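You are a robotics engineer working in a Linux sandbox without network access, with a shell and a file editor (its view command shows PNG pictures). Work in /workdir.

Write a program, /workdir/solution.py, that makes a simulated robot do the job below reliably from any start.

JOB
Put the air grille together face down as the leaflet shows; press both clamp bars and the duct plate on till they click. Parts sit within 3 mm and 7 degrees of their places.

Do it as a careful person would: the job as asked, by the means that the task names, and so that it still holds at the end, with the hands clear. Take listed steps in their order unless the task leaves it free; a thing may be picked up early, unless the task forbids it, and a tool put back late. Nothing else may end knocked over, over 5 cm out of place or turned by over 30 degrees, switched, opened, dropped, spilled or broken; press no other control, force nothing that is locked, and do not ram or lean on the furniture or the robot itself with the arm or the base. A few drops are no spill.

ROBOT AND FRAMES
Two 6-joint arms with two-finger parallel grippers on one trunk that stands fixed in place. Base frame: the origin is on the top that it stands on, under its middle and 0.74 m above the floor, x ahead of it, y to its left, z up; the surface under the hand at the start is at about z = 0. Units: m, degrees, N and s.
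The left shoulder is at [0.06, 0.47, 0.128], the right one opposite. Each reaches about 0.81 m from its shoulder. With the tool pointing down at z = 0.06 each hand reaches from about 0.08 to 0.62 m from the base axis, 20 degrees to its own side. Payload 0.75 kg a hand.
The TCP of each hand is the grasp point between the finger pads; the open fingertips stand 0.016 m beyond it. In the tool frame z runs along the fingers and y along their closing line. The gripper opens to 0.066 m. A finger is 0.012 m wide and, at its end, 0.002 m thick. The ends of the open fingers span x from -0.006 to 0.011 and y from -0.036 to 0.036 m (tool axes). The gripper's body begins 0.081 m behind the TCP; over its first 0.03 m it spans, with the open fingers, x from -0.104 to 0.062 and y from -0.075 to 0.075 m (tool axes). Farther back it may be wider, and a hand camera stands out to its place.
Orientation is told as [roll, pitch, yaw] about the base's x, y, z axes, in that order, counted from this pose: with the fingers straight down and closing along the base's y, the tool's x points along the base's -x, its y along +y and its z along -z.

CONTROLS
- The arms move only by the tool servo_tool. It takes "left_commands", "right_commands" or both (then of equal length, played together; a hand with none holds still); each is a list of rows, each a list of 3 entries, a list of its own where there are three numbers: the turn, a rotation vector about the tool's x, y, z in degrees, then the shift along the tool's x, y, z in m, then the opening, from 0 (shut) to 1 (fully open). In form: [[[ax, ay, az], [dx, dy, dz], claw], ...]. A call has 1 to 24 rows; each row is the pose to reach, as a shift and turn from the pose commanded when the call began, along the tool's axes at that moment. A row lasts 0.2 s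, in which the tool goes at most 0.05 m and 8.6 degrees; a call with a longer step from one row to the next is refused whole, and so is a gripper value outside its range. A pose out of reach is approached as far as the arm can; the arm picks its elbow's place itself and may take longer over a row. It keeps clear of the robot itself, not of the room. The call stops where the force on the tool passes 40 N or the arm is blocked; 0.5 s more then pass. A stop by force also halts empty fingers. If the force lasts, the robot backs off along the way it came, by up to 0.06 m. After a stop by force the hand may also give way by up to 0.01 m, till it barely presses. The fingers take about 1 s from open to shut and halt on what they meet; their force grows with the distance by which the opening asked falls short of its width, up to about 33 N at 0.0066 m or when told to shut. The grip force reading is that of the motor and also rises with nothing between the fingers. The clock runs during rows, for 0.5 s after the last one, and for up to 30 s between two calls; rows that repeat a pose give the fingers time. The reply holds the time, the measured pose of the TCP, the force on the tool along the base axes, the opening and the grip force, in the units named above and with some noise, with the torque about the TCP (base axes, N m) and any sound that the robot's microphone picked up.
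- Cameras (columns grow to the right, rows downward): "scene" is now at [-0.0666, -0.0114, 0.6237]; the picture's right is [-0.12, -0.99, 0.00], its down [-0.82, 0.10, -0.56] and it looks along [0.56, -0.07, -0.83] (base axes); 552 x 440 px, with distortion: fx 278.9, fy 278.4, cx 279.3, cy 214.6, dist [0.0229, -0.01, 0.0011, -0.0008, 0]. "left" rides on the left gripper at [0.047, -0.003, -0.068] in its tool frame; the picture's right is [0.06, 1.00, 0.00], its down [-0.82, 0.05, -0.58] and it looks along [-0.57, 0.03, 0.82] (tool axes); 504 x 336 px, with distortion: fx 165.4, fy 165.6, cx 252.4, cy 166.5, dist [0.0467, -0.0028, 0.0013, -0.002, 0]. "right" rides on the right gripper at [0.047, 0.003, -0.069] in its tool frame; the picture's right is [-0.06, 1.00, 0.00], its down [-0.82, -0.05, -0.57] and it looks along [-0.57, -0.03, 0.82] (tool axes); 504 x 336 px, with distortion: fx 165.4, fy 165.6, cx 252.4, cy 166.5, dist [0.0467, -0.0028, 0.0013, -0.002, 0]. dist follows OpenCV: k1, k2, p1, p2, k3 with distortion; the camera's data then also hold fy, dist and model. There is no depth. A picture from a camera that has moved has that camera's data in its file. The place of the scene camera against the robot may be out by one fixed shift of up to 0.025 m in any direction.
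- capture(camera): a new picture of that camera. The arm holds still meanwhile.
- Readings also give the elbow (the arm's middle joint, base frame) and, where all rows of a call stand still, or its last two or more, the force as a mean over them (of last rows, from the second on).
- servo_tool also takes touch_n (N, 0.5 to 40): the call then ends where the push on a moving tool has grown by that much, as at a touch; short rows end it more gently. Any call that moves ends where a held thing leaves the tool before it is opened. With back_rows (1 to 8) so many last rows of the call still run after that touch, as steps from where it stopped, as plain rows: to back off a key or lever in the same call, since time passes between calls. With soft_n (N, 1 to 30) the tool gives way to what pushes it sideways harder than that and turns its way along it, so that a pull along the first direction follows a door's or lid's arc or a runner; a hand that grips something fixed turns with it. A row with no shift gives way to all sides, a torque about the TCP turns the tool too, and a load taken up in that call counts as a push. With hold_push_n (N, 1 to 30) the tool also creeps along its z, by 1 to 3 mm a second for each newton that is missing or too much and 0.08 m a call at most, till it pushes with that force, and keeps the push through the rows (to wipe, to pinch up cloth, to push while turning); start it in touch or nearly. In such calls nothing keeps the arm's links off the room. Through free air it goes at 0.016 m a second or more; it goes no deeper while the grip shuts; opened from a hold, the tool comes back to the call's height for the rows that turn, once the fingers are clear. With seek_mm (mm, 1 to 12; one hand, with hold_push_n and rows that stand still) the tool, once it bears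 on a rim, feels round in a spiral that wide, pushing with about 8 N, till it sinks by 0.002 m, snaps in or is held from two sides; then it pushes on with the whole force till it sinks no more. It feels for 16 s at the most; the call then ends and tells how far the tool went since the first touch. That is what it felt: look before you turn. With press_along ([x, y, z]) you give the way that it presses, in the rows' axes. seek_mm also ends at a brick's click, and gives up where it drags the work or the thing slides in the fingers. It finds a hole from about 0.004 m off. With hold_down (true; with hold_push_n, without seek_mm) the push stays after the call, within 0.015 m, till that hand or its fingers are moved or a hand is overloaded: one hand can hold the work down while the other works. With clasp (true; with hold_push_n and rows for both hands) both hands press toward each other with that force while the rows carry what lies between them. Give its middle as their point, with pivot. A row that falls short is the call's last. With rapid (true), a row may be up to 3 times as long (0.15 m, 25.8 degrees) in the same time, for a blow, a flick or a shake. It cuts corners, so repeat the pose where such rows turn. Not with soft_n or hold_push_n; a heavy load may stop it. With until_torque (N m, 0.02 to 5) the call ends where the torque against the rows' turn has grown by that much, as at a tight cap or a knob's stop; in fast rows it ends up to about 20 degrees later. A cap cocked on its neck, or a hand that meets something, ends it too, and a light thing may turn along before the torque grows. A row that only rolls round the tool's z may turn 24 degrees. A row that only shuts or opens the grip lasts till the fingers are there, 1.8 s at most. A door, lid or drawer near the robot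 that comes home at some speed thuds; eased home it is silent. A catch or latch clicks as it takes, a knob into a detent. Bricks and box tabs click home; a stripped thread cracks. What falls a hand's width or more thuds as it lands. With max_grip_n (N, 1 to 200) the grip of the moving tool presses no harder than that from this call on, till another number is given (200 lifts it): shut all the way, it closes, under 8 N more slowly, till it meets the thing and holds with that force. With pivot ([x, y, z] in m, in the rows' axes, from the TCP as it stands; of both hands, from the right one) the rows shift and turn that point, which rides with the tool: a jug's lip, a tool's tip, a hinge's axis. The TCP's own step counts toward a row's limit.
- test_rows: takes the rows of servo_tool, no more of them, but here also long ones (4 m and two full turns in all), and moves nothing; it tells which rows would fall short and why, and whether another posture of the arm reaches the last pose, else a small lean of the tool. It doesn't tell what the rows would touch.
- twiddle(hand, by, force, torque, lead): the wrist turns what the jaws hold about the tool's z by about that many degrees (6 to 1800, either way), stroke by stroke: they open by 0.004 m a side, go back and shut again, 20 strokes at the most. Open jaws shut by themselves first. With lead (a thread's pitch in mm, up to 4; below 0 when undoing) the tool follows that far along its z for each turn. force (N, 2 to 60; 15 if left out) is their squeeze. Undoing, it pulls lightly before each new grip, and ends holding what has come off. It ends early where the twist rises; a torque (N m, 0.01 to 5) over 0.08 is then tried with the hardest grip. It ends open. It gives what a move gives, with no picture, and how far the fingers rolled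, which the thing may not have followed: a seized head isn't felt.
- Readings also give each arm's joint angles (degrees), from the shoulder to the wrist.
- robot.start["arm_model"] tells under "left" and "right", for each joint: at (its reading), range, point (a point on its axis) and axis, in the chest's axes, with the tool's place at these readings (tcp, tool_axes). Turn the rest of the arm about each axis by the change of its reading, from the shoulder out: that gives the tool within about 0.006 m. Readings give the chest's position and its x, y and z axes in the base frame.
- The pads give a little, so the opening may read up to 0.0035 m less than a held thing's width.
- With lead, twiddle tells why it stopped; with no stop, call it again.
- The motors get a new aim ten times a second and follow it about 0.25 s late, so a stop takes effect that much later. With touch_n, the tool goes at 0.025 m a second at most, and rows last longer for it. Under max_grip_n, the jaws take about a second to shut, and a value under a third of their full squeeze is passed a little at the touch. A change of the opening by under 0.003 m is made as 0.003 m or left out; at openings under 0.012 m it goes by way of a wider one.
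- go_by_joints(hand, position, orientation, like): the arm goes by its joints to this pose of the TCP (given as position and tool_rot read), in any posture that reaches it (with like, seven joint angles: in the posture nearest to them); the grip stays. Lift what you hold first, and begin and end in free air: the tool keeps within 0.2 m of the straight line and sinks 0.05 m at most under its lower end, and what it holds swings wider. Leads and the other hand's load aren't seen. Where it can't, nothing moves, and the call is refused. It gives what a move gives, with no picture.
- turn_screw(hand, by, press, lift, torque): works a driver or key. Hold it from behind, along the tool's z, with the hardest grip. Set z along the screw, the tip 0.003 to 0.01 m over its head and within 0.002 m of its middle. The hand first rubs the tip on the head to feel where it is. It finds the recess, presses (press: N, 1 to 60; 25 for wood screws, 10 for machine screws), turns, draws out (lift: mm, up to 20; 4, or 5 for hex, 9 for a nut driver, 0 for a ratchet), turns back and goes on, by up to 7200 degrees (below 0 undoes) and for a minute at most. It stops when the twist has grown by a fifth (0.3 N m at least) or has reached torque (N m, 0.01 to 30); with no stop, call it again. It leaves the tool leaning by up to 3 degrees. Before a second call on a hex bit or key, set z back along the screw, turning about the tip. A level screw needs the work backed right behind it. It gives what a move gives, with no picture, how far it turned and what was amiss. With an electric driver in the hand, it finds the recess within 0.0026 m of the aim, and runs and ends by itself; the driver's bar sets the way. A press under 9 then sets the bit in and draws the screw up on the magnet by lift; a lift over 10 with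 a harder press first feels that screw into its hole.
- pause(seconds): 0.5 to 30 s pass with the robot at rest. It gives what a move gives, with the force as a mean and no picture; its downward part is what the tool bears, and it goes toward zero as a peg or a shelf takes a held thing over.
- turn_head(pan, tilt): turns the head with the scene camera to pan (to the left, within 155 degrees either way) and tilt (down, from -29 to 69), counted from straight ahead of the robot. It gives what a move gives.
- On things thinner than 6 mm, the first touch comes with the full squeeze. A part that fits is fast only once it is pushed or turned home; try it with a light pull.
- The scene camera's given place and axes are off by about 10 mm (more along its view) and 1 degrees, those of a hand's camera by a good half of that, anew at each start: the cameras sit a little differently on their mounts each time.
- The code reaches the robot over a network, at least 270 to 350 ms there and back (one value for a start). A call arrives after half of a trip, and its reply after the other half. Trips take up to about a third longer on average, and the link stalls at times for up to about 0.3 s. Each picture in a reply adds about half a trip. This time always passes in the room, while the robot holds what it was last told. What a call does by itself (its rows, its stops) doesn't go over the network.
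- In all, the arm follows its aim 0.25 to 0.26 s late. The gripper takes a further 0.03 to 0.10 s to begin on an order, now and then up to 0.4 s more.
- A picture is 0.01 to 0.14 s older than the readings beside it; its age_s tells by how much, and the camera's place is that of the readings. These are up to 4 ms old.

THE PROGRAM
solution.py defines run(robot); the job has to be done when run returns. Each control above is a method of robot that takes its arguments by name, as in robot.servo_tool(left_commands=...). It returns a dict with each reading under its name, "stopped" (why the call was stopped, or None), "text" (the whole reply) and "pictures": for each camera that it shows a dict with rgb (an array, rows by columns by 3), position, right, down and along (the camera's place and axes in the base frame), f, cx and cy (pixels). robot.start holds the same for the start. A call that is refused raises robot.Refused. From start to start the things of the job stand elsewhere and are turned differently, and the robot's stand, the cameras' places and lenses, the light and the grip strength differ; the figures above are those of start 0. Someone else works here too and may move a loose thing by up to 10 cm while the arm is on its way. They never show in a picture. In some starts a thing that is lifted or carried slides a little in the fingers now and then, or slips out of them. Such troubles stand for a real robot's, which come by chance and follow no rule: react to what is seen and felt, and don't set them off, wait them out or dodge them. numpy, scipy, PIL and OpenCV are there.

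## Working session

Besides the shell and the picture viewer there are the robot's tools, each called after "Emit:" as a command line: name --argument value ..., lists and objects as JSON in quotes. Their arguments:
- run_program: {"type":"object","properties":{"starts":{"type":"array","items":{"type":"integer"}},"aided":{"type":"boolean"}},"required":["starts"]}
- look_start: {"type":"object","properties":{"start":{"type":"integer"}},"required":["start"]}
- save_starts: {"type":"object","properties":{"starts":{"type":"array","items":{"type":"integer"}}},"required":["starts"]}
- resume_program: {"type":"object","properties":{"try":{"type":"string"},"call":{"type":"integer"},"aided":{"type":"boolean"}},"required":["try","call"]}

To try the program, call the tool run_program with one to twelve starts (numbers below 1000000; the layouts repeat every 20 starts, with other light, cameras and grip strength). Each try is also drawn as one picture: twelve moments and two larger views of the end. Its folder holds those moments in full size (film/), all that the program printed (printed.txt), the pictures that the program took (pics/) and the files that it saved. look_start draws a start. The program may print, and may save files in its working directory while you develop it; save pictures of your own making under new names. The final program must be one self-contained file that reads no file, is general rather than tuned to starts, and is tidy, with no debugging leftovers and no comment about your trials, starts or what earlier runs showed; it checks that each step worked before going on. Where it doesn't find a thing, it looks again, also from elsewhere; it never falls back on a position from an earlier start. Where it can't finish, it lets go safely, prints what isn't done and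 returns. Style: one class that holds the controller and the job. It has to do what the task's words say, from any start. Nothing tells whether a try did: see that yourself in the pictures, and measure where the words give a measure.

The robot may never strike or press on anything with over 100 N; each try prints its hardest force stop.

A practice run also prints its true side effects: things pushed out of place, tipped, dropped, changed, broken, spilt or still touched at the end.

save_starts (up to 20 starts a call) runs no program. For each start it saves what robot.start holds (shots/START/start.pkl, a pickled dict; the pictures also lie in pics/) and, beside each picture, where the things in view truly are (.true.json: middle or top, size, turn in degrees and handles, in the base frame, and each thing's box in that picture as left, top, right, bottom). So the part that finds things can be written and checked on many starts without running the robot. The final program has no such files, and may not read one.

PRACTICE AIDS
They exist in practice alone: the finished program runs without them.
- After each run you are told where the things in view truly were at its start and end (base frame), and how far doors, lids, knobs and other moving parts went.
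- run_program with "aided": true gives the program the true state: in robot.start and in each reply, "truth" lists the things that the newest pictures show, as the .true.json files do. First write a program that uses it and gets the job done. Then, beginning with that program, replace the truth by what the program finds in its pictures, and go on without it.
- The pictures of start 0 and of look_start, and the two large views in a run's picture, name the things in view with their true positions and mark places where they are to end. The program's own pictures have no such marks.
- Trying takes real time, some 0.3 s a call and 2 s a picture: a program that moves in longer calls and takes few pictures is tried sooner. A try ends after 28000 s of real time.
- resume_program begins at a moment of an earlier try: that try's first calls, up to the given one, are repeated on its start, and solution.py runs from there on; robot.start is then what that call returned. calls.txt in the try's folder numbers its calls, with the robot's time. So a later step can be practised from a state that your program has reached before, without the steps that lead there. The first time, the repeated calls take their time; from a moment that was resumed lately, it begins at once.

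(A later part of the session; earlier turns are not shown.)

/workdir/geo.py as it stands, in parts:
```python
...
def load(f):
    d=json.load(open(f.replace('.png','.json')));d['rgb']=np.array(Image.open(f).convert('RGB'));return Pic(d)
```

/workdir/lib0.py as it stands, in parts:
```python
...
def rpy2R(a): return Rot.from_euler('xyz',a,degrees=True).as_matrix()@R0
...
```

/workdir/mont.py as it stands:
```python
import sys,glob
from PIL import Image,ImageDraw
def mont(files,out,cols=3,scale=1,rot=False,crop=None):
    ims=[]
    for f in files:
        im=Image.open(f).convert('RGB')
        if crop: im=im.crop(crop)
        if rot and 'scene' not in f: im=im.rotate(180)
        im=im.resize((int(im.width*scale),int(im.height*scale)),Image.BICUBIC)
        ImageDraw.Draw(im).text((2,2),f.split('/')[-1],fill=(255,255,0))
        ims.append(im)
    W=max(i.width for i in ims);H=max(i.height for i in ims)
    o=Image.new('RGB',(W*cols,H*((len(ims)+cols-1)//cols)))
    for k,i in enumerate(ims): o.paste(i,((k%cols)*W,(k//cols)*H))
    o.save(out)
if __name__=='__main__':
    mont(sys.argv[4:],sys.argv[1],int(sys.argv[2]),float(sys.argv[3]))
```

View /workdir/v/a.png

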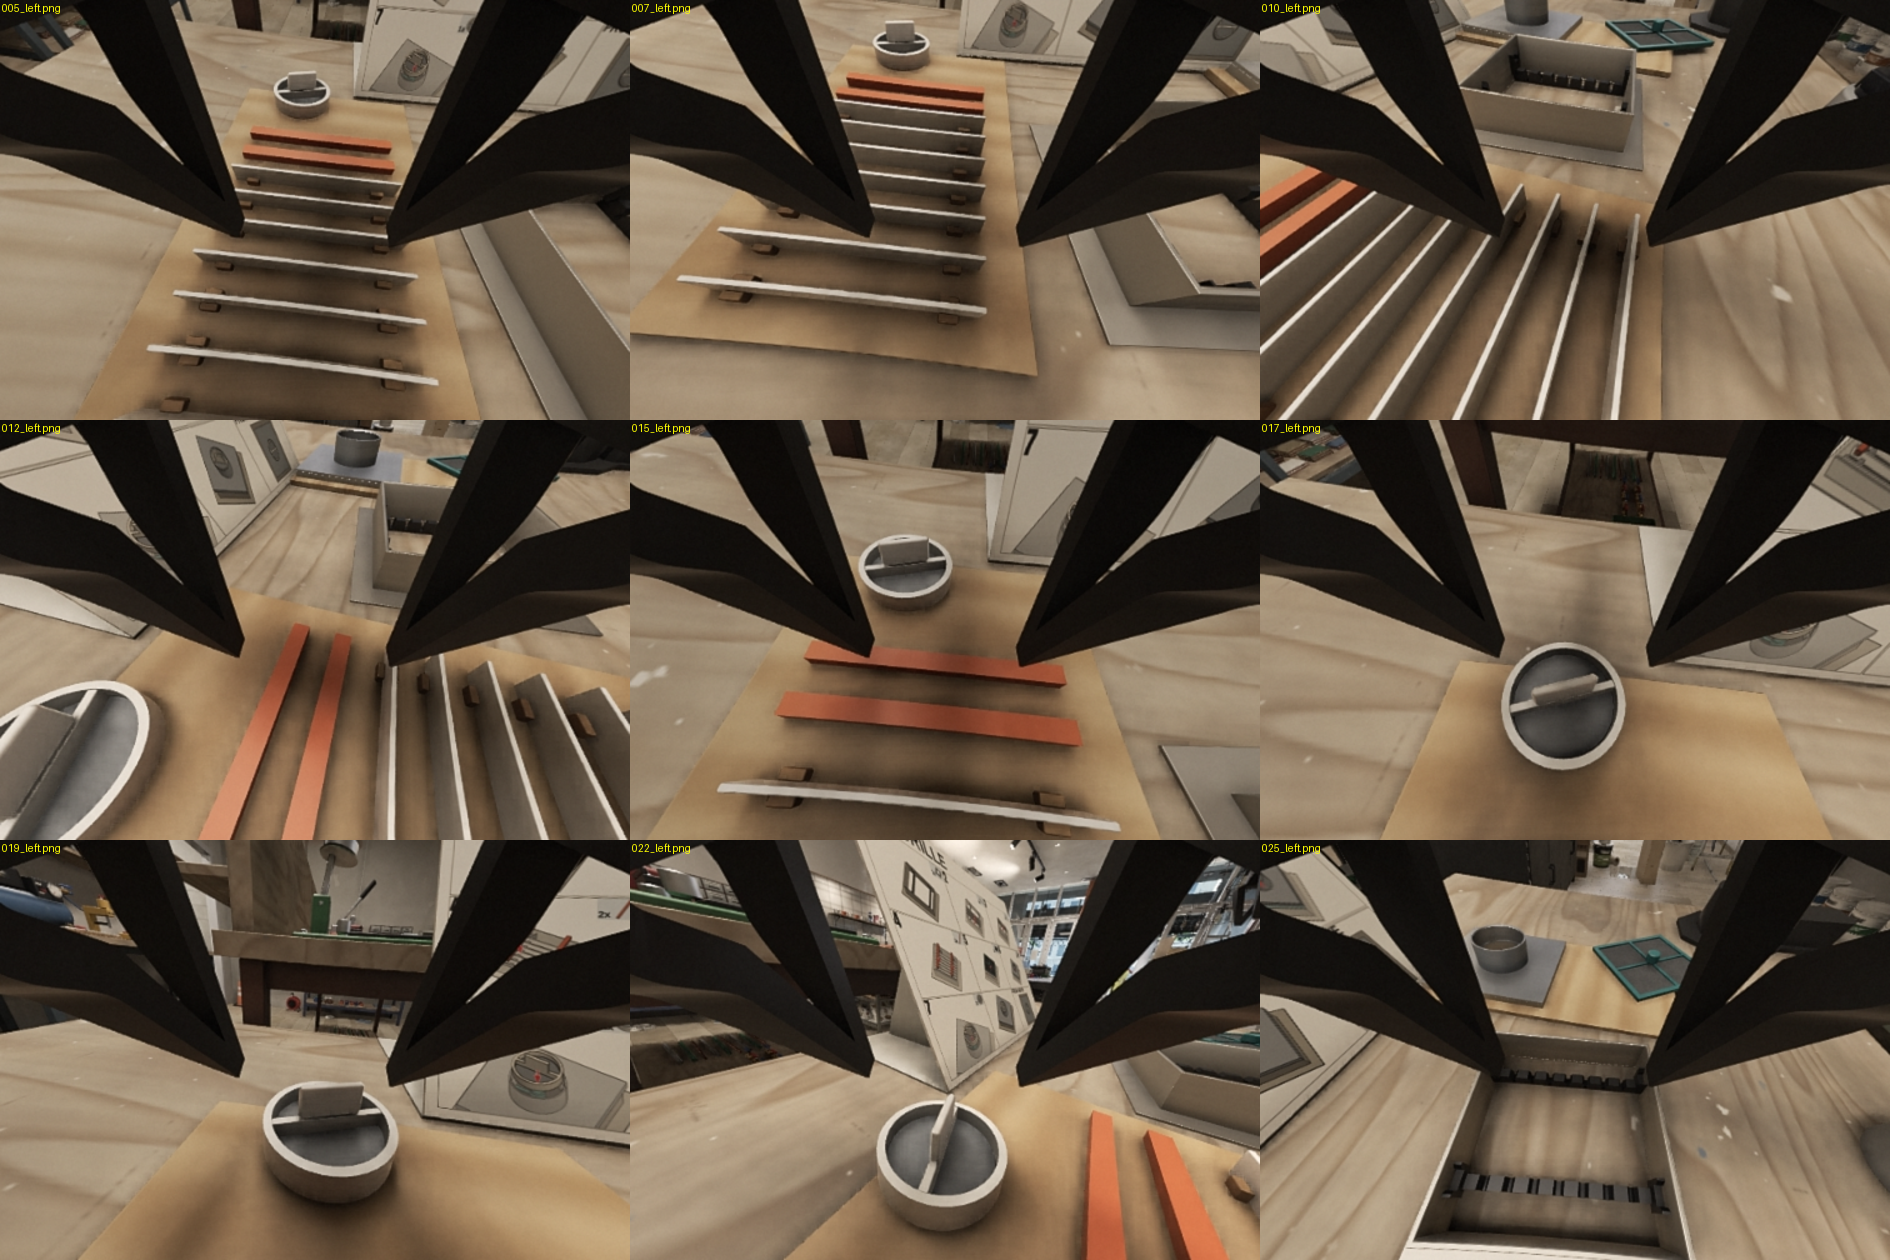

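View /workdir/v/b.png

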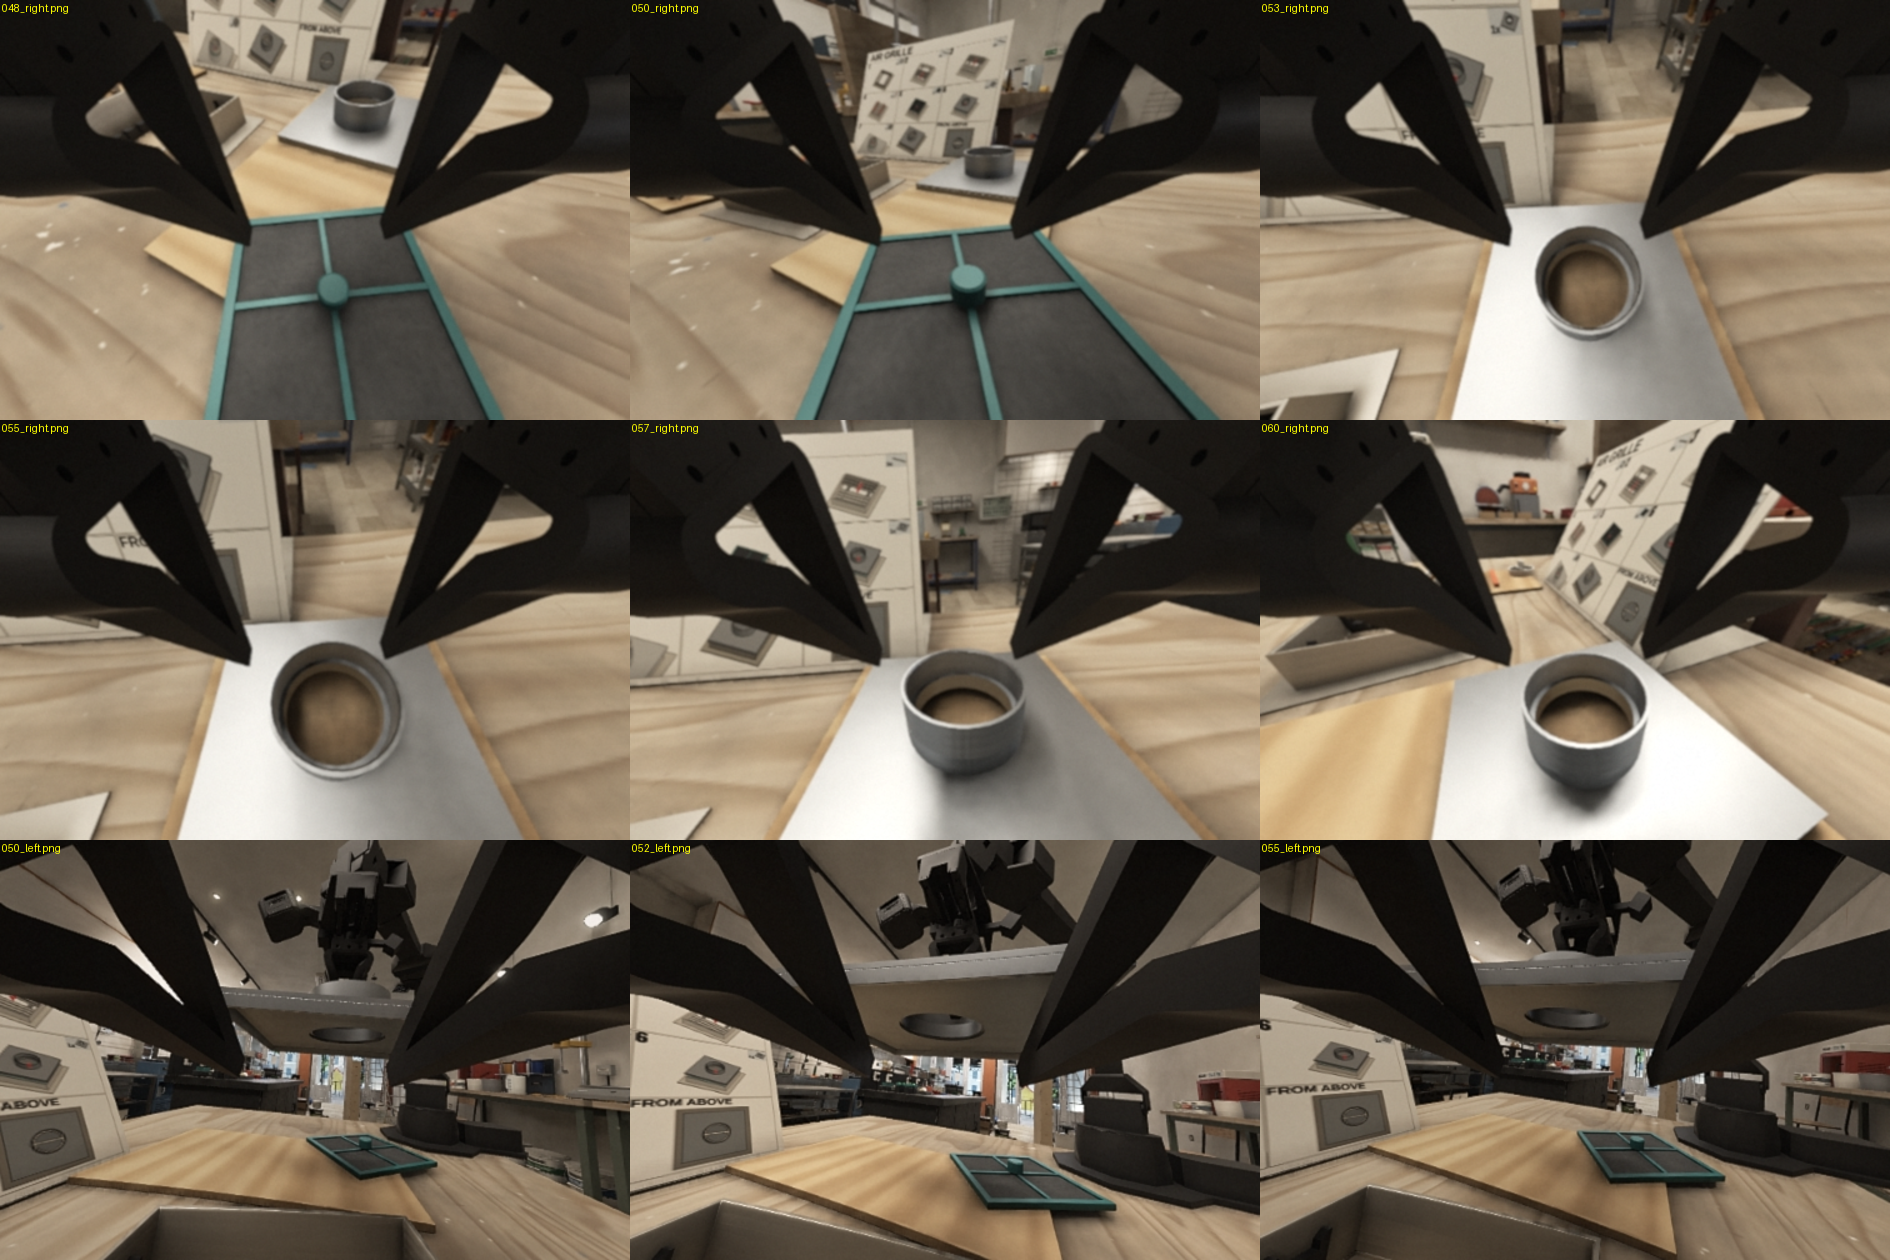

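```bash
cd /workdir && python3 -c "
from mont import mont
p='runs/004_start0/pics/'
mont([p+f for f in ['005_right.png','007_right.png','009_right.png','012_right.png','014_right.png','016_right.png','022_left.png','024_left.png','026_left.png','029_left.png','031_left.png','033_left.png']],'v/a.png',3,1.25,rot=True)
mont(['shots/%d/pics/000_scene.png'%i for i in range(20)],'v/b.png',4,1.1,crop=(50,70,480,380))
"
```

```text
(no output)
```

View /workdir/v/a.png

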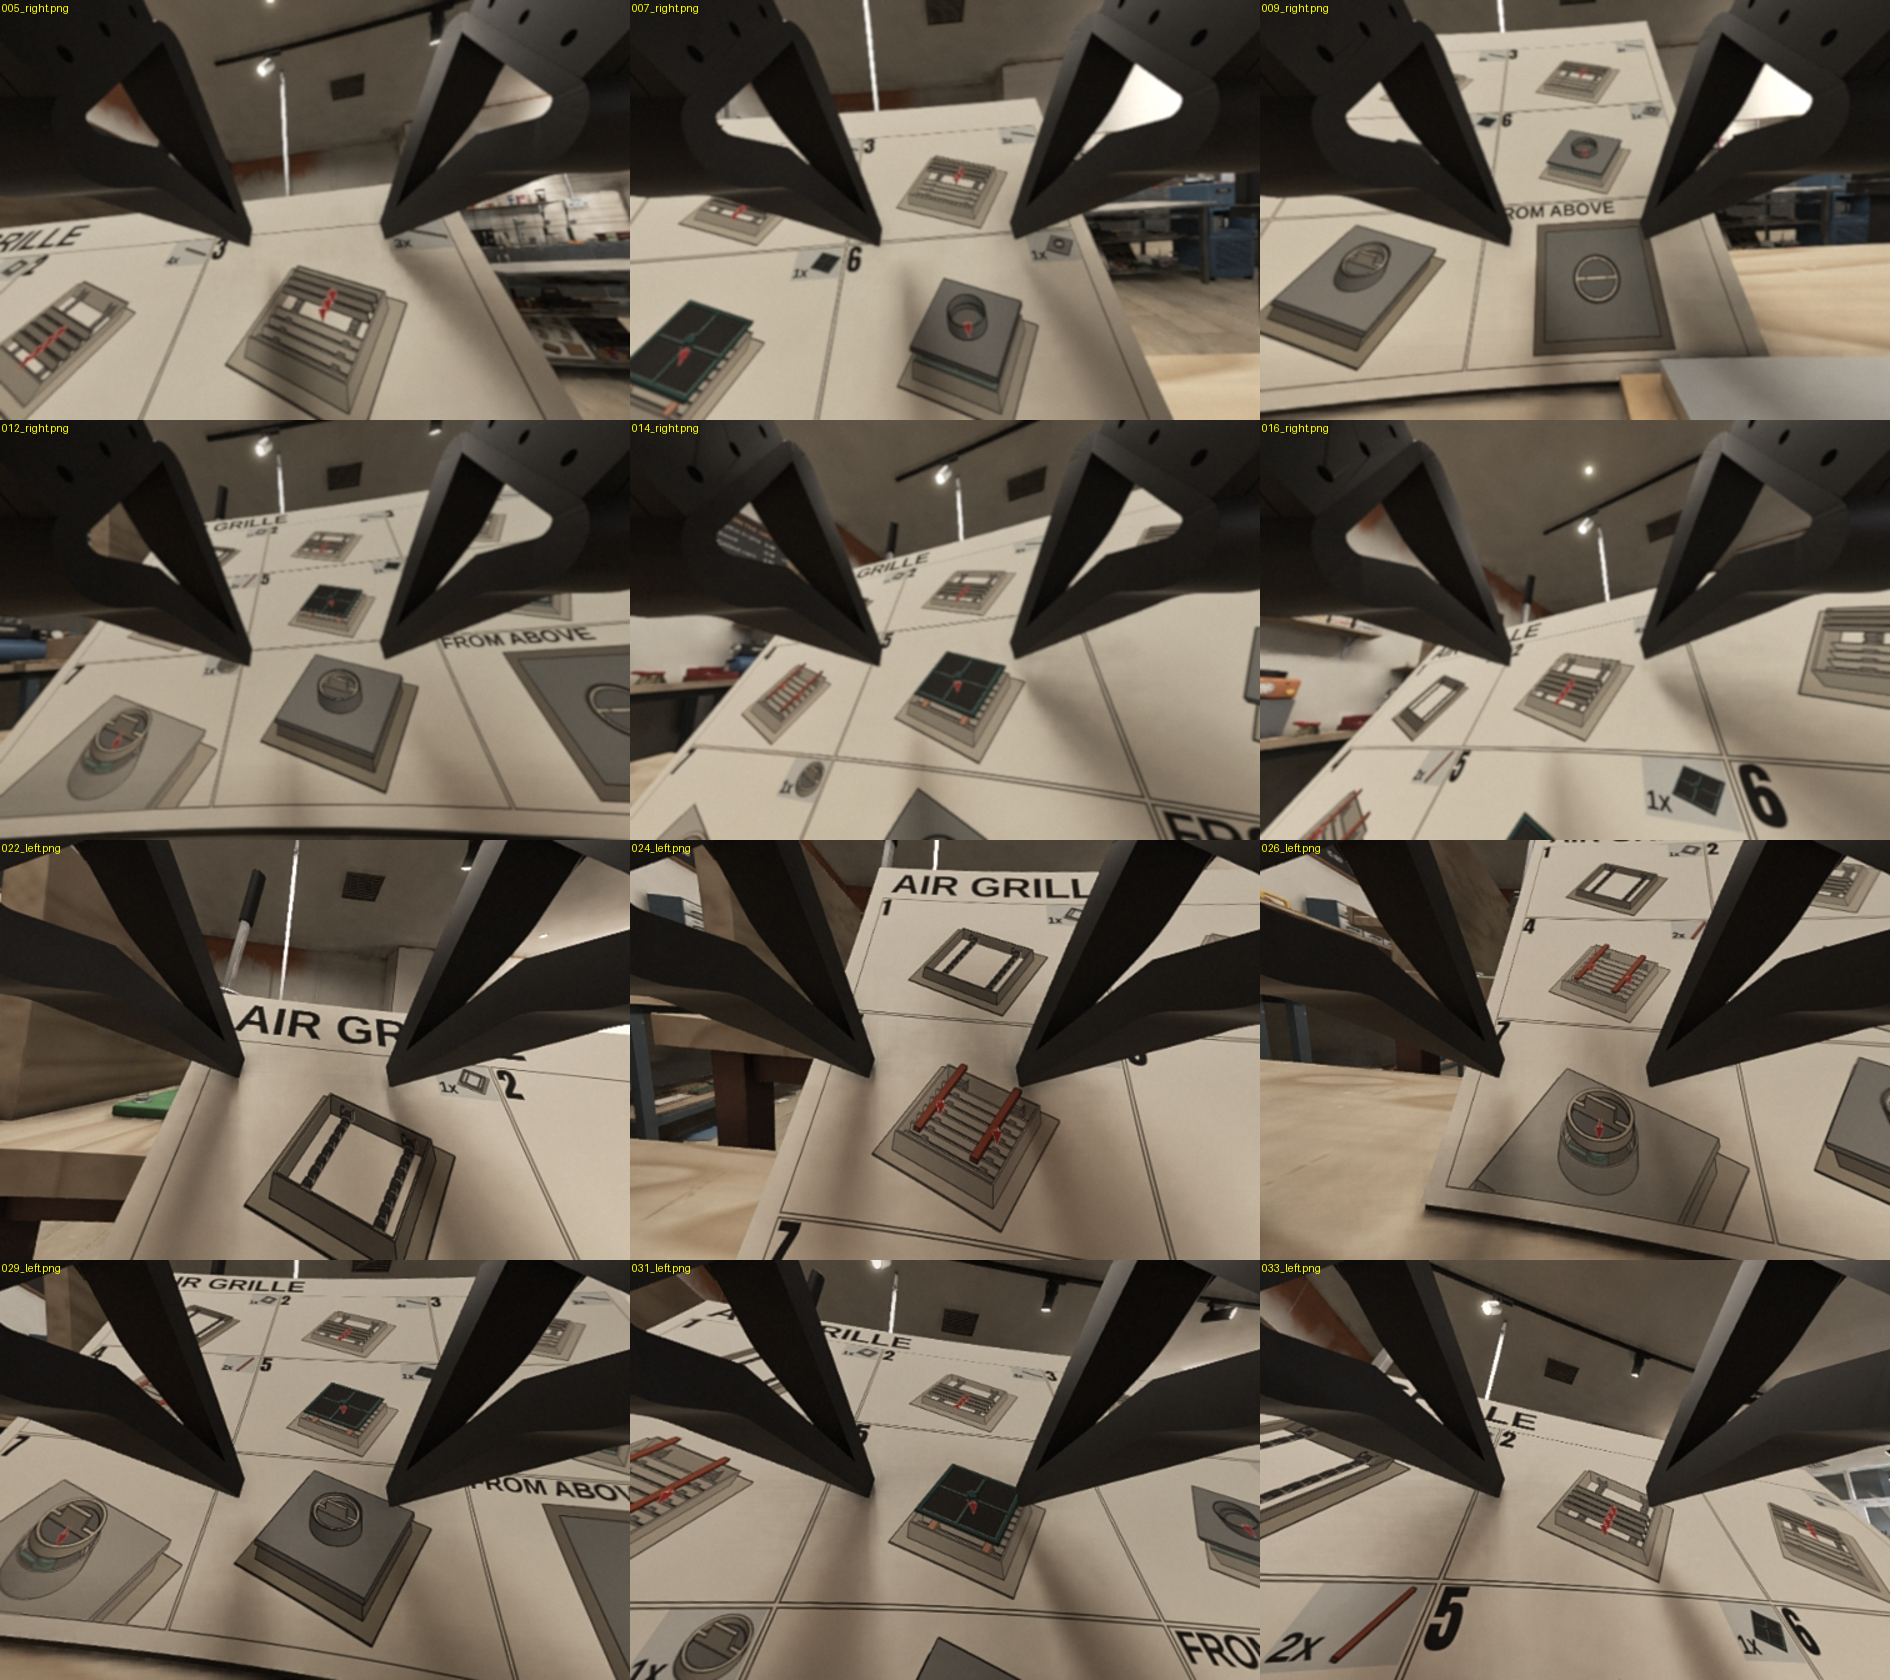

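View /workdir/v/b.png

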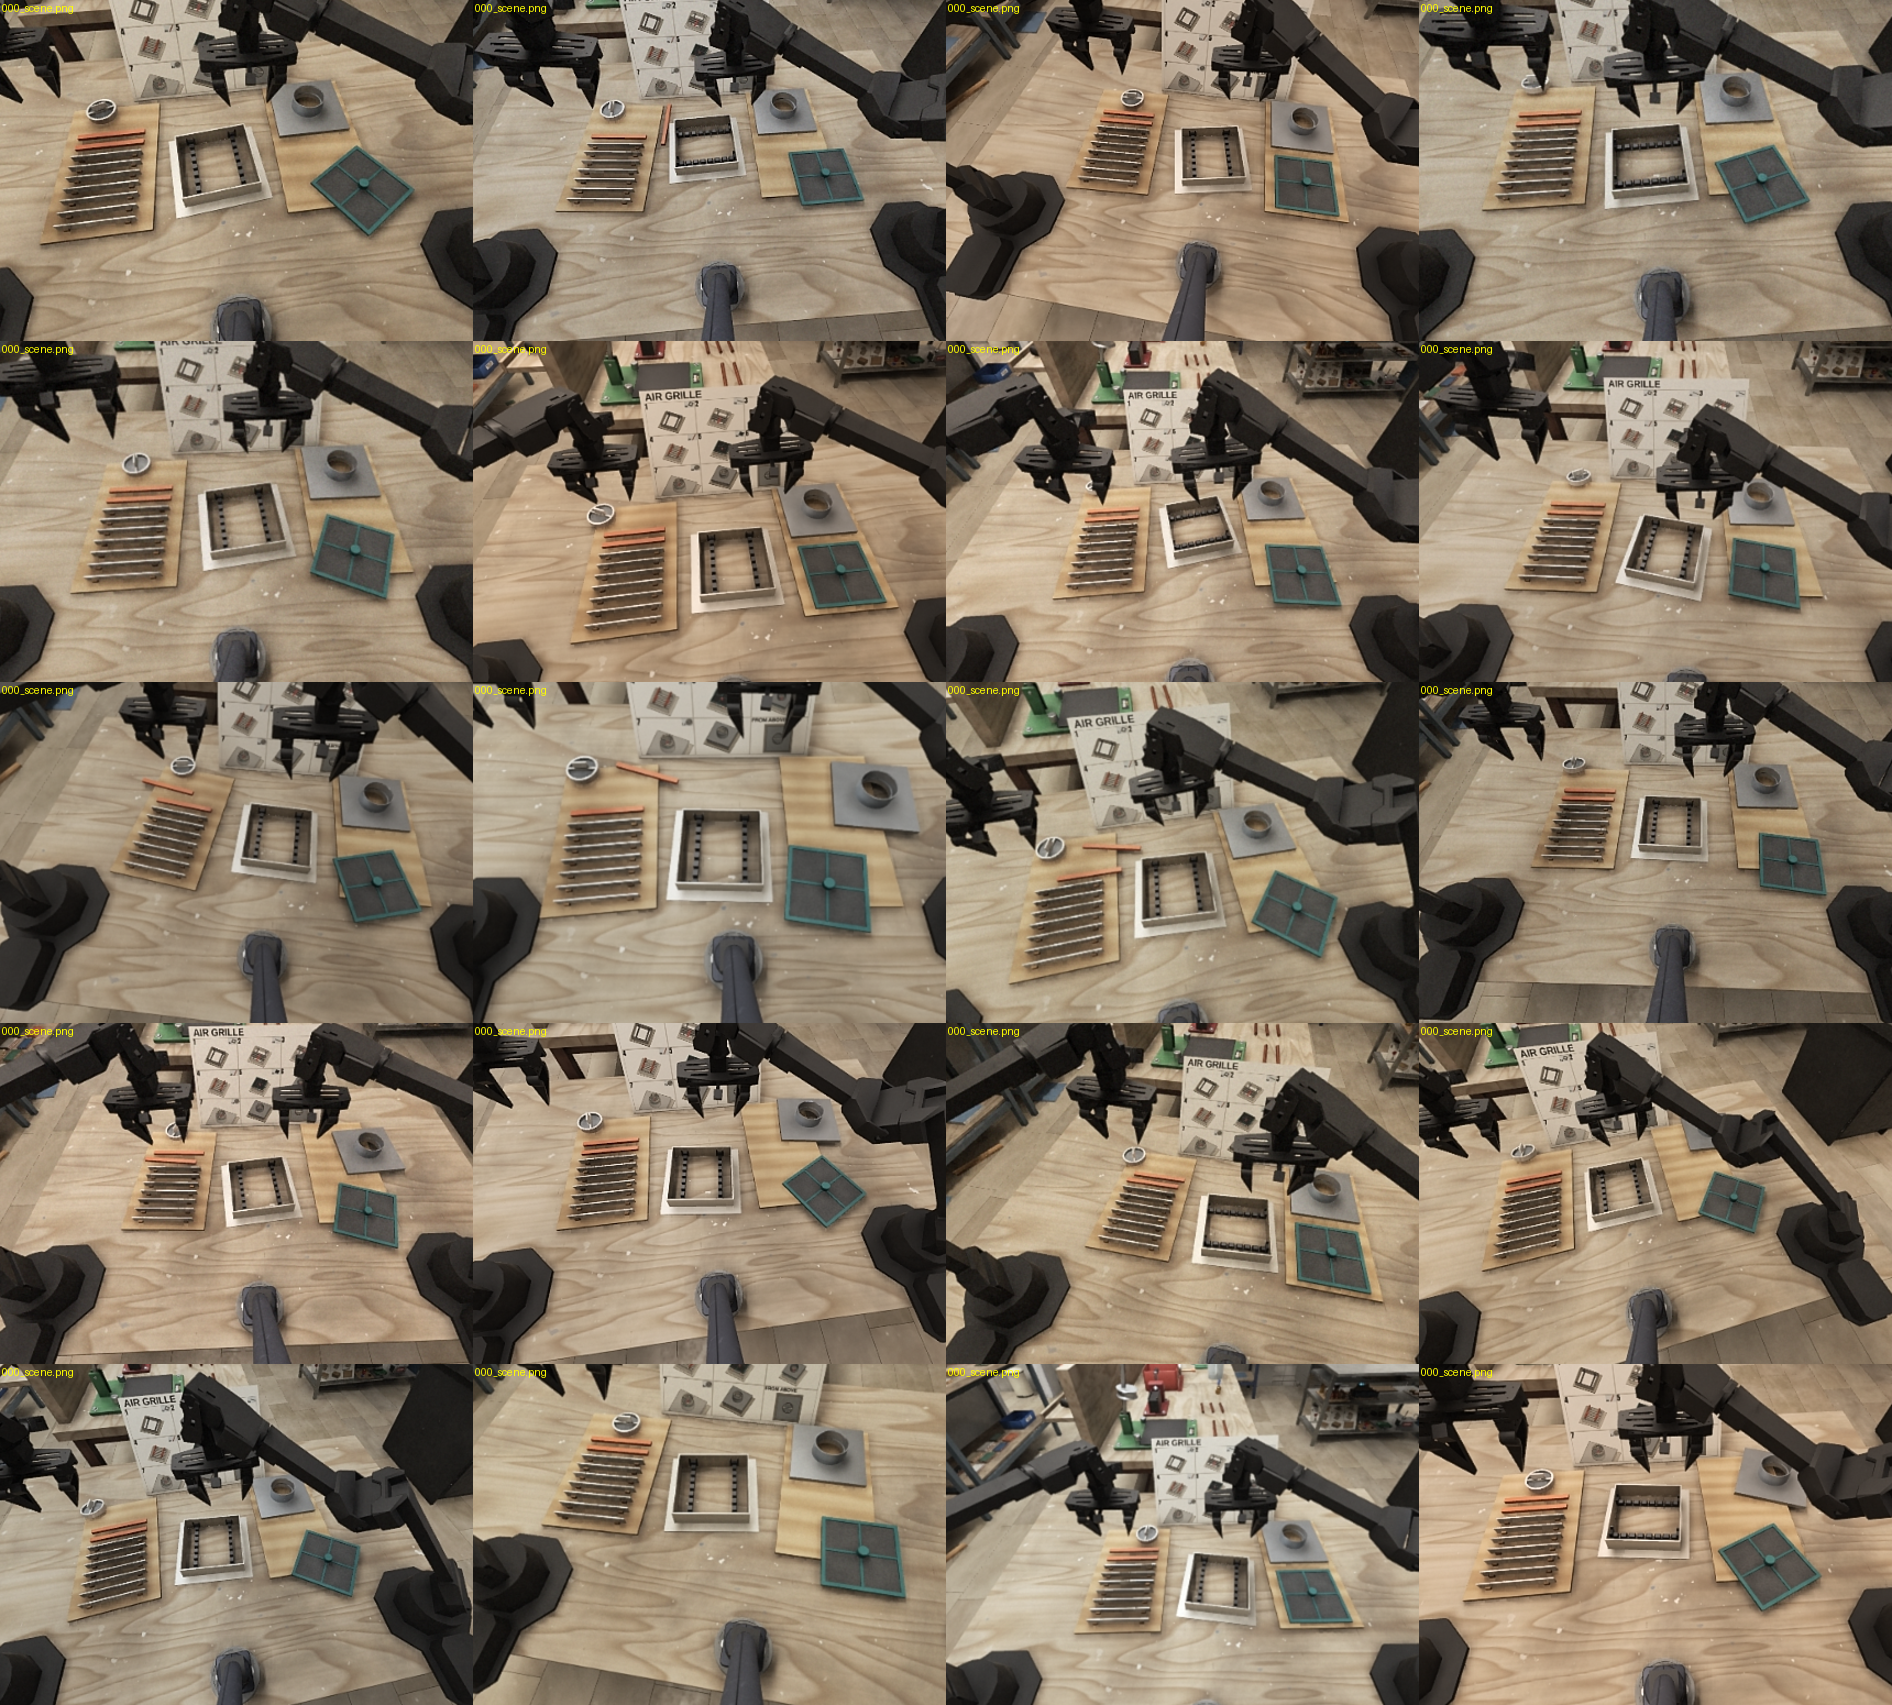

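```bash
cd /workdir && cat > lay.py <<'E'
import json,numpy as np,pickle
from lib0 import *
for s in range(20):
    th=json.load(open(f'shots/{s}/pics/000_scene.true.json'))['things']
    g=lambda n:[t for t in th if t['name']==n]
    F=g('grille frame')[0];c=np.array(F['centre'][:2]);y=F['yaw']
    a=np.radians(y);X=np.array([np.cos(a),np.sin(a)]);Y=np.array([-X[1],X[0]])
    L=np.array([.06,.47]);Rr=np.array([.06,-.47])
    if X@(L-c)<0:X=-X
    if Y@(L-c)<0:Y=-Y
    sl=max(np.linalg.norm(c+X*.033+Y*k-L) for k in(-.06,.06))
    ba=max(np.linalg.norm(c+Y*.033+X*k-L) for k in(-.05,.05))
    S=sorted(g('grille slat'),key=lambda t:t['centre'][0])
    d=lambda t,P:np.linalg.norm(np.array(t['centre'][:2])-P)
    f=lambda n,P:' '.join('(%.3f %.3f y%d t%d r%.2f)'%(*t['centre'][:2],t['yaw'],t['tilt'],d(t,P)) for t in g(n))
    print(s,'F',c,y,'L%.3f R%.3f slat %.3f bar %.3f'%(d(F,L),d(F,Rr),sl,ba),'| slat0',S[0]['centre'][:2],S[0]['yaw'],'r%.3f'%np.linalg.norm(np.array(S[0]['centre'][:2])+[0,.033]-L),'bars',f('clamp bar',L),'sh',f('draught shutter',L),'cas',f('filter cassette',Rr),'pl',f('duct plate',Rr))
st=pickle.load(open('shots/0/start.pkl','rb'));print(st['arm_model']['left'])
for s in range(20):
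    st=pickle.load(open(f'shots/{s}/start.pkl','rb'));o=[]
    for h in('left','right'):
        R=rpy2R(st[h+'_tool_rot']);p=st['pictures'][h]
        o+=[np.round(R.T@(np.array(p['position'])-st[h+'_position'])*1000,1),np.round(R.T@p['along'],3),p['f'],p['cx'],p['cy']]
    print(s,*o)
E
python3 lay.py
```

```text
0 F [0.335 0.02 ] -84.0 L0.527 R0.562 slat 0.528 bar 0.561 | slat0 [0.225, 0.27] -90.0 r0.235 bars (0.427 0.270 y0 t0 r0.42) (0.459 0.270 y0 t0 r0.45) sh (0.537 0.302 y-70 t0 r0.51) cas (0.237 -0.291 y123 t0 r0.25) pl (0.485 -0.225 y-90 t0 r0.49)
1 F [0.37 0.02] 2.0 L0.546 R0.580 slat 0.582 bar 0.549 | slat0 [0.219, 0.288] -95.0 r0.218 bars (0.420 0.270 y-5 t0 r0.41) (0.468 0.136 y-95 t180 r0.53) sh (0.523 0.301 y2 t0 r0.49) cas (0.250 -0.293 y-179 t0 r0.26) pl (0.485 -0.225 y-90 t0 r0.49)
2 F [0.29  0.009] -78.0 L0.515 R0.531 slat 0.503 bar 0.557 | slat0 [0.168, 0.27] -86.0 r0.199 bars (0.370 0.283 y4 t0 r0.36) (0.402 0.285 y4 t0 r0.39) sh (0.459 0.289 y-86 t0 r0.44) cas (0.247 -0.250 y-89 t0 r0.29) pl (0.442 -0.247 y-89 t0 r0.44)
3 F [0.295 0.017] 2.0 L0.510 R0.541 slat 0.553 bar 0.505 | slat0 [0.225, 0.27] -90.0 r0.235 bars (0.427 0.270 y0 t0 r0.42) (0.459 0.270 y0 t0 r0.45) sh (0.569 0.324 y94 t13 r0.53) cas (0.227 -0.236 y-75 t0 r0.29) pl (0.487 -0.222 y-90 t0 r0.49)
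4 F [ 0.292 -0.018] -83.0 L0.540 R0.508 slat 0.532 bar 0.579 | slat0 [0.166, 0.238] -89.0 r0.225 bars (0.368 0.241 y1 t0 r0.38) (0.400 0.241 y1 t0 r0.41) sh (0.481 0.264 y-170 t0 r0.47) cas (0.198 -0.260 y-23 t0 r0.25) pl (0.435 -0.275 y-90 t0 r0.42)
5 F [ 0.285 -0.029] -90.0 L0.547 R0.495 slat 0.546 bar 0.582 | slat0 [0.171, 0.216] -89.0 r0.247 bars (0.373 0.221 y1 t0 r0.40) (0.405 0.222 y1 t0 r0.42) sh (0.469 0.320 y67 t0 r0.44) cas (0.240 -0.275 y-90 t0 r0.27) pl (0.435 -0.275 y-90 t0 r0.42)
6 F [ 0.38  -0.033] -170.0 L0.596 R0.542 slat 0.641 bar 0.588 | slat0 [0.22, 0.218] -88.0 r0.271 bars (0.422 0.224 y2 t0 r0.44) (0.454 0.225 y2 t0 r0.46) sh (0.560 0.296 y132 t14 r0.53) cas (0.227 -0.291 y175 t0 r0.24) pl (0.485 -0.275 y-90 t0 r0.47)
7 F [0.312 0.051] -100.0 L0.489 R0.579 slat 0.508 bar 0.508 | slat0 [0.225, 0.32] -90.0 r0.202 bars (0.427 0.320 y0 t0 r0.40) (0.459 0.320 y0 t0 r0.43) sh (0.571 0.345 y129 t12 r0.53) cas (0.269 -0.188 y-100 t0 r0.35) pl (0.494 -0.206 y-89 t0 r0.51)
8 F [ 0.288 -0.016] 88.0 L0.537 R0.508 slat 0.539 bar 0.569 | slat0 [0.167, 0.275] -97.0 r0.194 bars (0.368 0.249 y-7 t0 r0.38) (0.427 0.311 y-12 t0 r0.40) sh (0.504 0.282 y100 t0 r0.48) cas (0.190 -0.254 y-75 t0 r0.25) pl (0.435 -0.275 y-90 t0 r0.42)
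9 F [0.217 0.023] -91.0 L0.474 R0.517 slat 0.469 bar 0.511 | slat0 [0.113, 0.258] -85.0 r0.187 bars (0.315 0.275 y5 t0 r0.32) (0.422 0.200 y161 t0 r0.45) sh (0.429 0.351 y-89 t0 r0.39) cas (0.140 -0.187 y171 t0 r0.29) pl (0.356 -0.321 y-96 t0 r0.33)
10 F [ 0.289 -0.035] -94.0 L0.554 R0.492 slat 0.558 bar 0.585 | slat0 [0.175, 0.22] -90.0 r0.246 bars (0.375 0.176 y179 t0 r0.43) (0.452 0.121 y-14 t0 r0.52) sh (0.475 0.280 y-14 t0 r0.46) cas (0.180 -0.299 y139 t0 r0.21) pl (0.434 -0.285 y-91 t0 r0.42)
11 F [0.33  0.011] -92.0 L0.533 R0.552 slat 0.541 bar 0.560 | slat0 [0.22, 0.27] -90.0 r0.231 bars (0.422 0.269 y0 t0 r0.41) (0.454 0.269 y0 t0 r0.44) sh (0.564 0.340 y-174 t13 r0.52) cas (0.222 -0.303 y-97 t0 r0.23) pl (0.487 -0.274 y-90 t0 r0.47)
12 F [ 0.314 -0.014] -84.0 L0.547 R0.522 slat 0.542 bar 0.583 | slat0 [0.221, 0.246] -93.0 r0.250 bars (0.423 0.256 y-7 t0 r0.42) (0.454 0.235 y-3 t0 r0.46) sh (0.548 0.252 y160 t0 r0.53) cas (0.223 -0.299 y-108 t0 r0.24) pl (0.446 -0.363 y-86 t0 r0.40)
13 F [0.305 0.013] 84.0 L0.519 R0.542 slat 0.529 bar 0.544 | slat0 [0.225, 0.27] -90.0 r0.235 bars (0.427 0.270 y0 t0 r0.42) (0.459 0.270 y0 t0 r0.45) sh (0.541 0.338 y-169 t0 r0.50) cas (0.230 -0.310 y-150 t0 r0.23) pl (0.480 -0.336 y172 t0 r0.44)
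14 F [0.321 0.007] -176.0 L0.531 R0.544 slat 0.574 bar 0.526 | slat0 [0.225, 0.27] -90.0 r0.235 bars (0.427 0.270 y0 t0 r0.42) (0.456 0.257 y0 t0 r0.45) sh (0.525 0.361 y21 t0 r0.48) cas (0.290 -0.225 y-90 t0 r0.34) pl (0.485 -0.225 y-90 t0 r0.49)
15 F [0.34 0.02] -90.0 L0.530 R0.564 slat 0.538 bar 0.558 | slat0 [0.22, 0.27] -90.0 r0.231 bars (0.422 0.270 y0 t0 r0.41) (0.454 0.270 y0 t0 r0.44) sh (0.568 0.308 y-179 t12 r0.53) cas (0.224 -0.291 y-37 t0 r0.24) pl (0.514 -0.322 y-5 t3 r0.48)
16 F [0.327 0.02 ] -94.0 L0.523 R0.558 slat 0.535 bar 0.548 | slat0 [0.218, 0.277] -85.0 r0.225 bars (0.419 0.293 y5 t0 r0.40) (0.451 0.296 y5 t0 r0.43) sh (0.539 0.388 y1 t10 r0.49) cas (0.221 -0.286 y147 t0 r0.24) pl (0.485 -0.225 y-90 t0 r0.49)
17 F [0.336 0.116] -82.0 L0.449 R0.648 slat 0.455 bar 0.479 | slat0 [0.218, 0.37] -88.0 r0.172 bars (0.420 0.377 y2 t0 r0.37) (0.452 0.378 y2 t0 r0.40) sh (0.510 0.380 y-88 t0 r0.46) cas (0.221 -0.214 y90 t0 r0.30) pl (0.485 -0.147 y-90 t0 r0.53)
18 F [ 0.329 -0.045] -98.0 L0.581 R0.503 slat 0.593 bar 0.605 | slat0 [0.225, 0.22] -90.0 r0.273 bars (0.427 0.220 y0 t0 r0.44) (0.459 0.220 y0 t0 r0.47) sh (0.524 0.186 y-5 t0 r0.54) cas (0.292 -0.297 y-90 t0 r0.29) pl (0.487 -0.297 y-90 t0 r0.46)
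19 F [0.376 0.025] 174.0 L0.546 R0.587 slat 0.573 bar 0.557 | slat0 [0.223, 0.3] -89.0 r0.213 bars (0.425 0.303 y1 t0 r0.40) (0.457 0.304 y1 t0 r0.43) sh (0.515 0.305 y-89 t0 r0.48) cas (0.233 -0.239 y114 t0 r0.29) pl (0.490 -0.316 y-110 t0 r0.46)
{'at': [24.07, 3.43, 0.0, 87.43, 0.05, 90.34, 23.85], 'range': [[-175.0, 175.0], [-104.0, 70.0], [0.0, 0.0], [2.0, 178.0], [-175.0, 175.0], [-105.0, 126.0], [-175.0, 175.0]], 'point': [[0.06, 0.47, -0.048], [0.06, 0.47, 0.0], [0.06, 0.47, 0.0], [0.1307, 0.4384, 0.2959], [0.3132, 0.3569, 0.2929], [0.4045, 0.3161, 0.2914], [0.4025, 0.3169, 0.1867]], 'axis': [[0.0, 0.0, -1.0], [0.4079, 0.913, 0.0], [0.0, 0.0, 0.0], [0.4079, 0.913, 0.0], [-0.9129, 0.4078, 0.0151], [0.4079, 0.913, -0.0009], [0.0195, -0.0077, 0.9998]], 'slides': [False, False, False, False, False, False, False], 'tcp': [0.4007, 0.3176, 0.0917], 'tool_axes': [[-0.9998, 0.0031, 0.0188], [0.0032, 1.0, 0.0077], [-0.0187, 0.0077, -0.9998]]}
0 [ 46.8  -2.4 -68.7] [-0.574  0.035  0.819] 165.4 252.4 166.5 [ 48.   2. -69.] [-0.573 -0.034  0.819] 165.4 252.4 166.5
1 [ 46.8  -2.8 -68.5] [-0.574  0.034  0.818] 165.4 252.4 166.5 [ 48.3   2.8 -69. ] [-0.573 -0.035  0.819] 165.4 252.4 166.5
2 [ 47.   -2.9 -68.6] [-0.574  0.035  0.818] 165.4 252.4 166.5 [ 47.7   3.4 -68.9] [-0.574 -0.034  0.818] 165.4 252.4 166.5
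3 [ 47.1  -3.1 -69. ] [-0.573  0.033  0.819] 165.4 252.4 166.5 [ 47.2   4.1 -69.2] [-0.573 -0.035  0.819] 165.4 252.4 166.5
4 [ 47.2  -3.2 -68.8] [-0.574  0.035  0.818] 165.4 252.4 166.5 [ 47.    3.8 -69.1] [-0.574 -0.035  0.818] 165.4 252.4 166.5
5 [ 47.4  -2.8 -68.8] [-0.573  0.034  0.819] 165.4 252.4 166.5 [ 46.1   1.7 -69. ] [-0.572 -0.034  0.819] 165.4 252.4 166.5
6 [ 46.9  -2.7 -68.4] [-0.576  0.034  0.817] 165.4 252.4 166.5 [ 48.4   2.4 -69.2] [-0.575 -0.035  0.818] 165.4 252.4 166.5
7 [ 47.3  -2.4 -68.9] [-0.573  0.034  0.819] 165.4 252.4 166.5 [ 46.3   2.3 -69.2] [-0.574 -0.035  0.818] 165.4 252.4 166.5
8 [ 46.8  -2.5 -68.5] [-0.573  0.035  0.819] 165.4 252.4 166.5 [ 46.9   1.9 -68.8] [-0.573 -0.033  0.819] 165.4 252.4 166.5
9 [ 46.9  -2.5 -68.7] [-0.575  0.034  0.818] 165.4 252.4 166.5 [ 47.4   1.9 -69.3] [-0.576 -0.035  0.817] 165.4 252.4 166.5
10 [ 46.7  -3.2 -68.8] [-0.573  0.035  0.819] 165.4 252.4 166.5 [ 48.1   3.  -69.2] [-0.574 -0.033  0.818] 165.4 252.4 166.5
11 [ 46.7  -3.1 -68.5] [-0.574  0.036  0.818] 165.4 252.4 166.5 [ 47.8   3.7 -69.2] [-0.574 -0.033  0.818] 165.4 252.4 166.5
12 [ 47.3  -2.8 -68.4] [-0.574  0.034  0.818] 165.4 252.4 166.5 [ 45.9   2.5 -69.3] [-0.574 -0.035  0.818] 165.4 252.4 166.5
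13 [ 47.1  -2.7 -68.8] [-0.573  0.034  0.819] 165.4 252.4 166.5 [ 46.7   1.7 -69.2] [-0.573 -0.034  0.819] 165.4 252.4 166.5
14 [ 47.4  -2.5 -68.5] [-0.575  0.033  0.818] 165.4 252.4 166.5 [ 46.4   2.2 -69. ] [-0.575 -0.035  0.818] 165.4 252.4 166.5
15 [ 47.   -3.1 -68.7] [-0.573  0.035  0.819] 165.4 252.4 166.5 [ 46.8   3.7 -69.1] [-0.573 -0.034  0.819] 165.4 252.4 166.5
16 [ 46.8  -3.2 -68.6] [-0.574  0.034  0.818] 165.4 252.4 166.5 [ 47.7   3.7 -69. ] [-0.575 -0.035  0.818] 165.4 252.4 166.5
17 [ 46.9  -3.4 -68.8] [-0.575  0.035  0.818] 165.4 252.4 166.5 [ 47.3   3.9 -69.1] [-0.574 -0.034  0.818] 165.4 252.4 166.5
18 [ 47.1  -2.5 -68.6] [-0.575  0.034  0.818] 165.4 252.4 166.5 [ 47.3   1.8 -69.2] [-0.575 -0.035  0.818] 165.4 252.4 166.5
19 [ 46.8  -3.1 -68.7] [-0.573  0.036  0.818] 165.4 252.4 166.5 [ 47.8   3.6 -69. ] [-0.573 -0.034  0.819] 165.4 252.4 166.5
```

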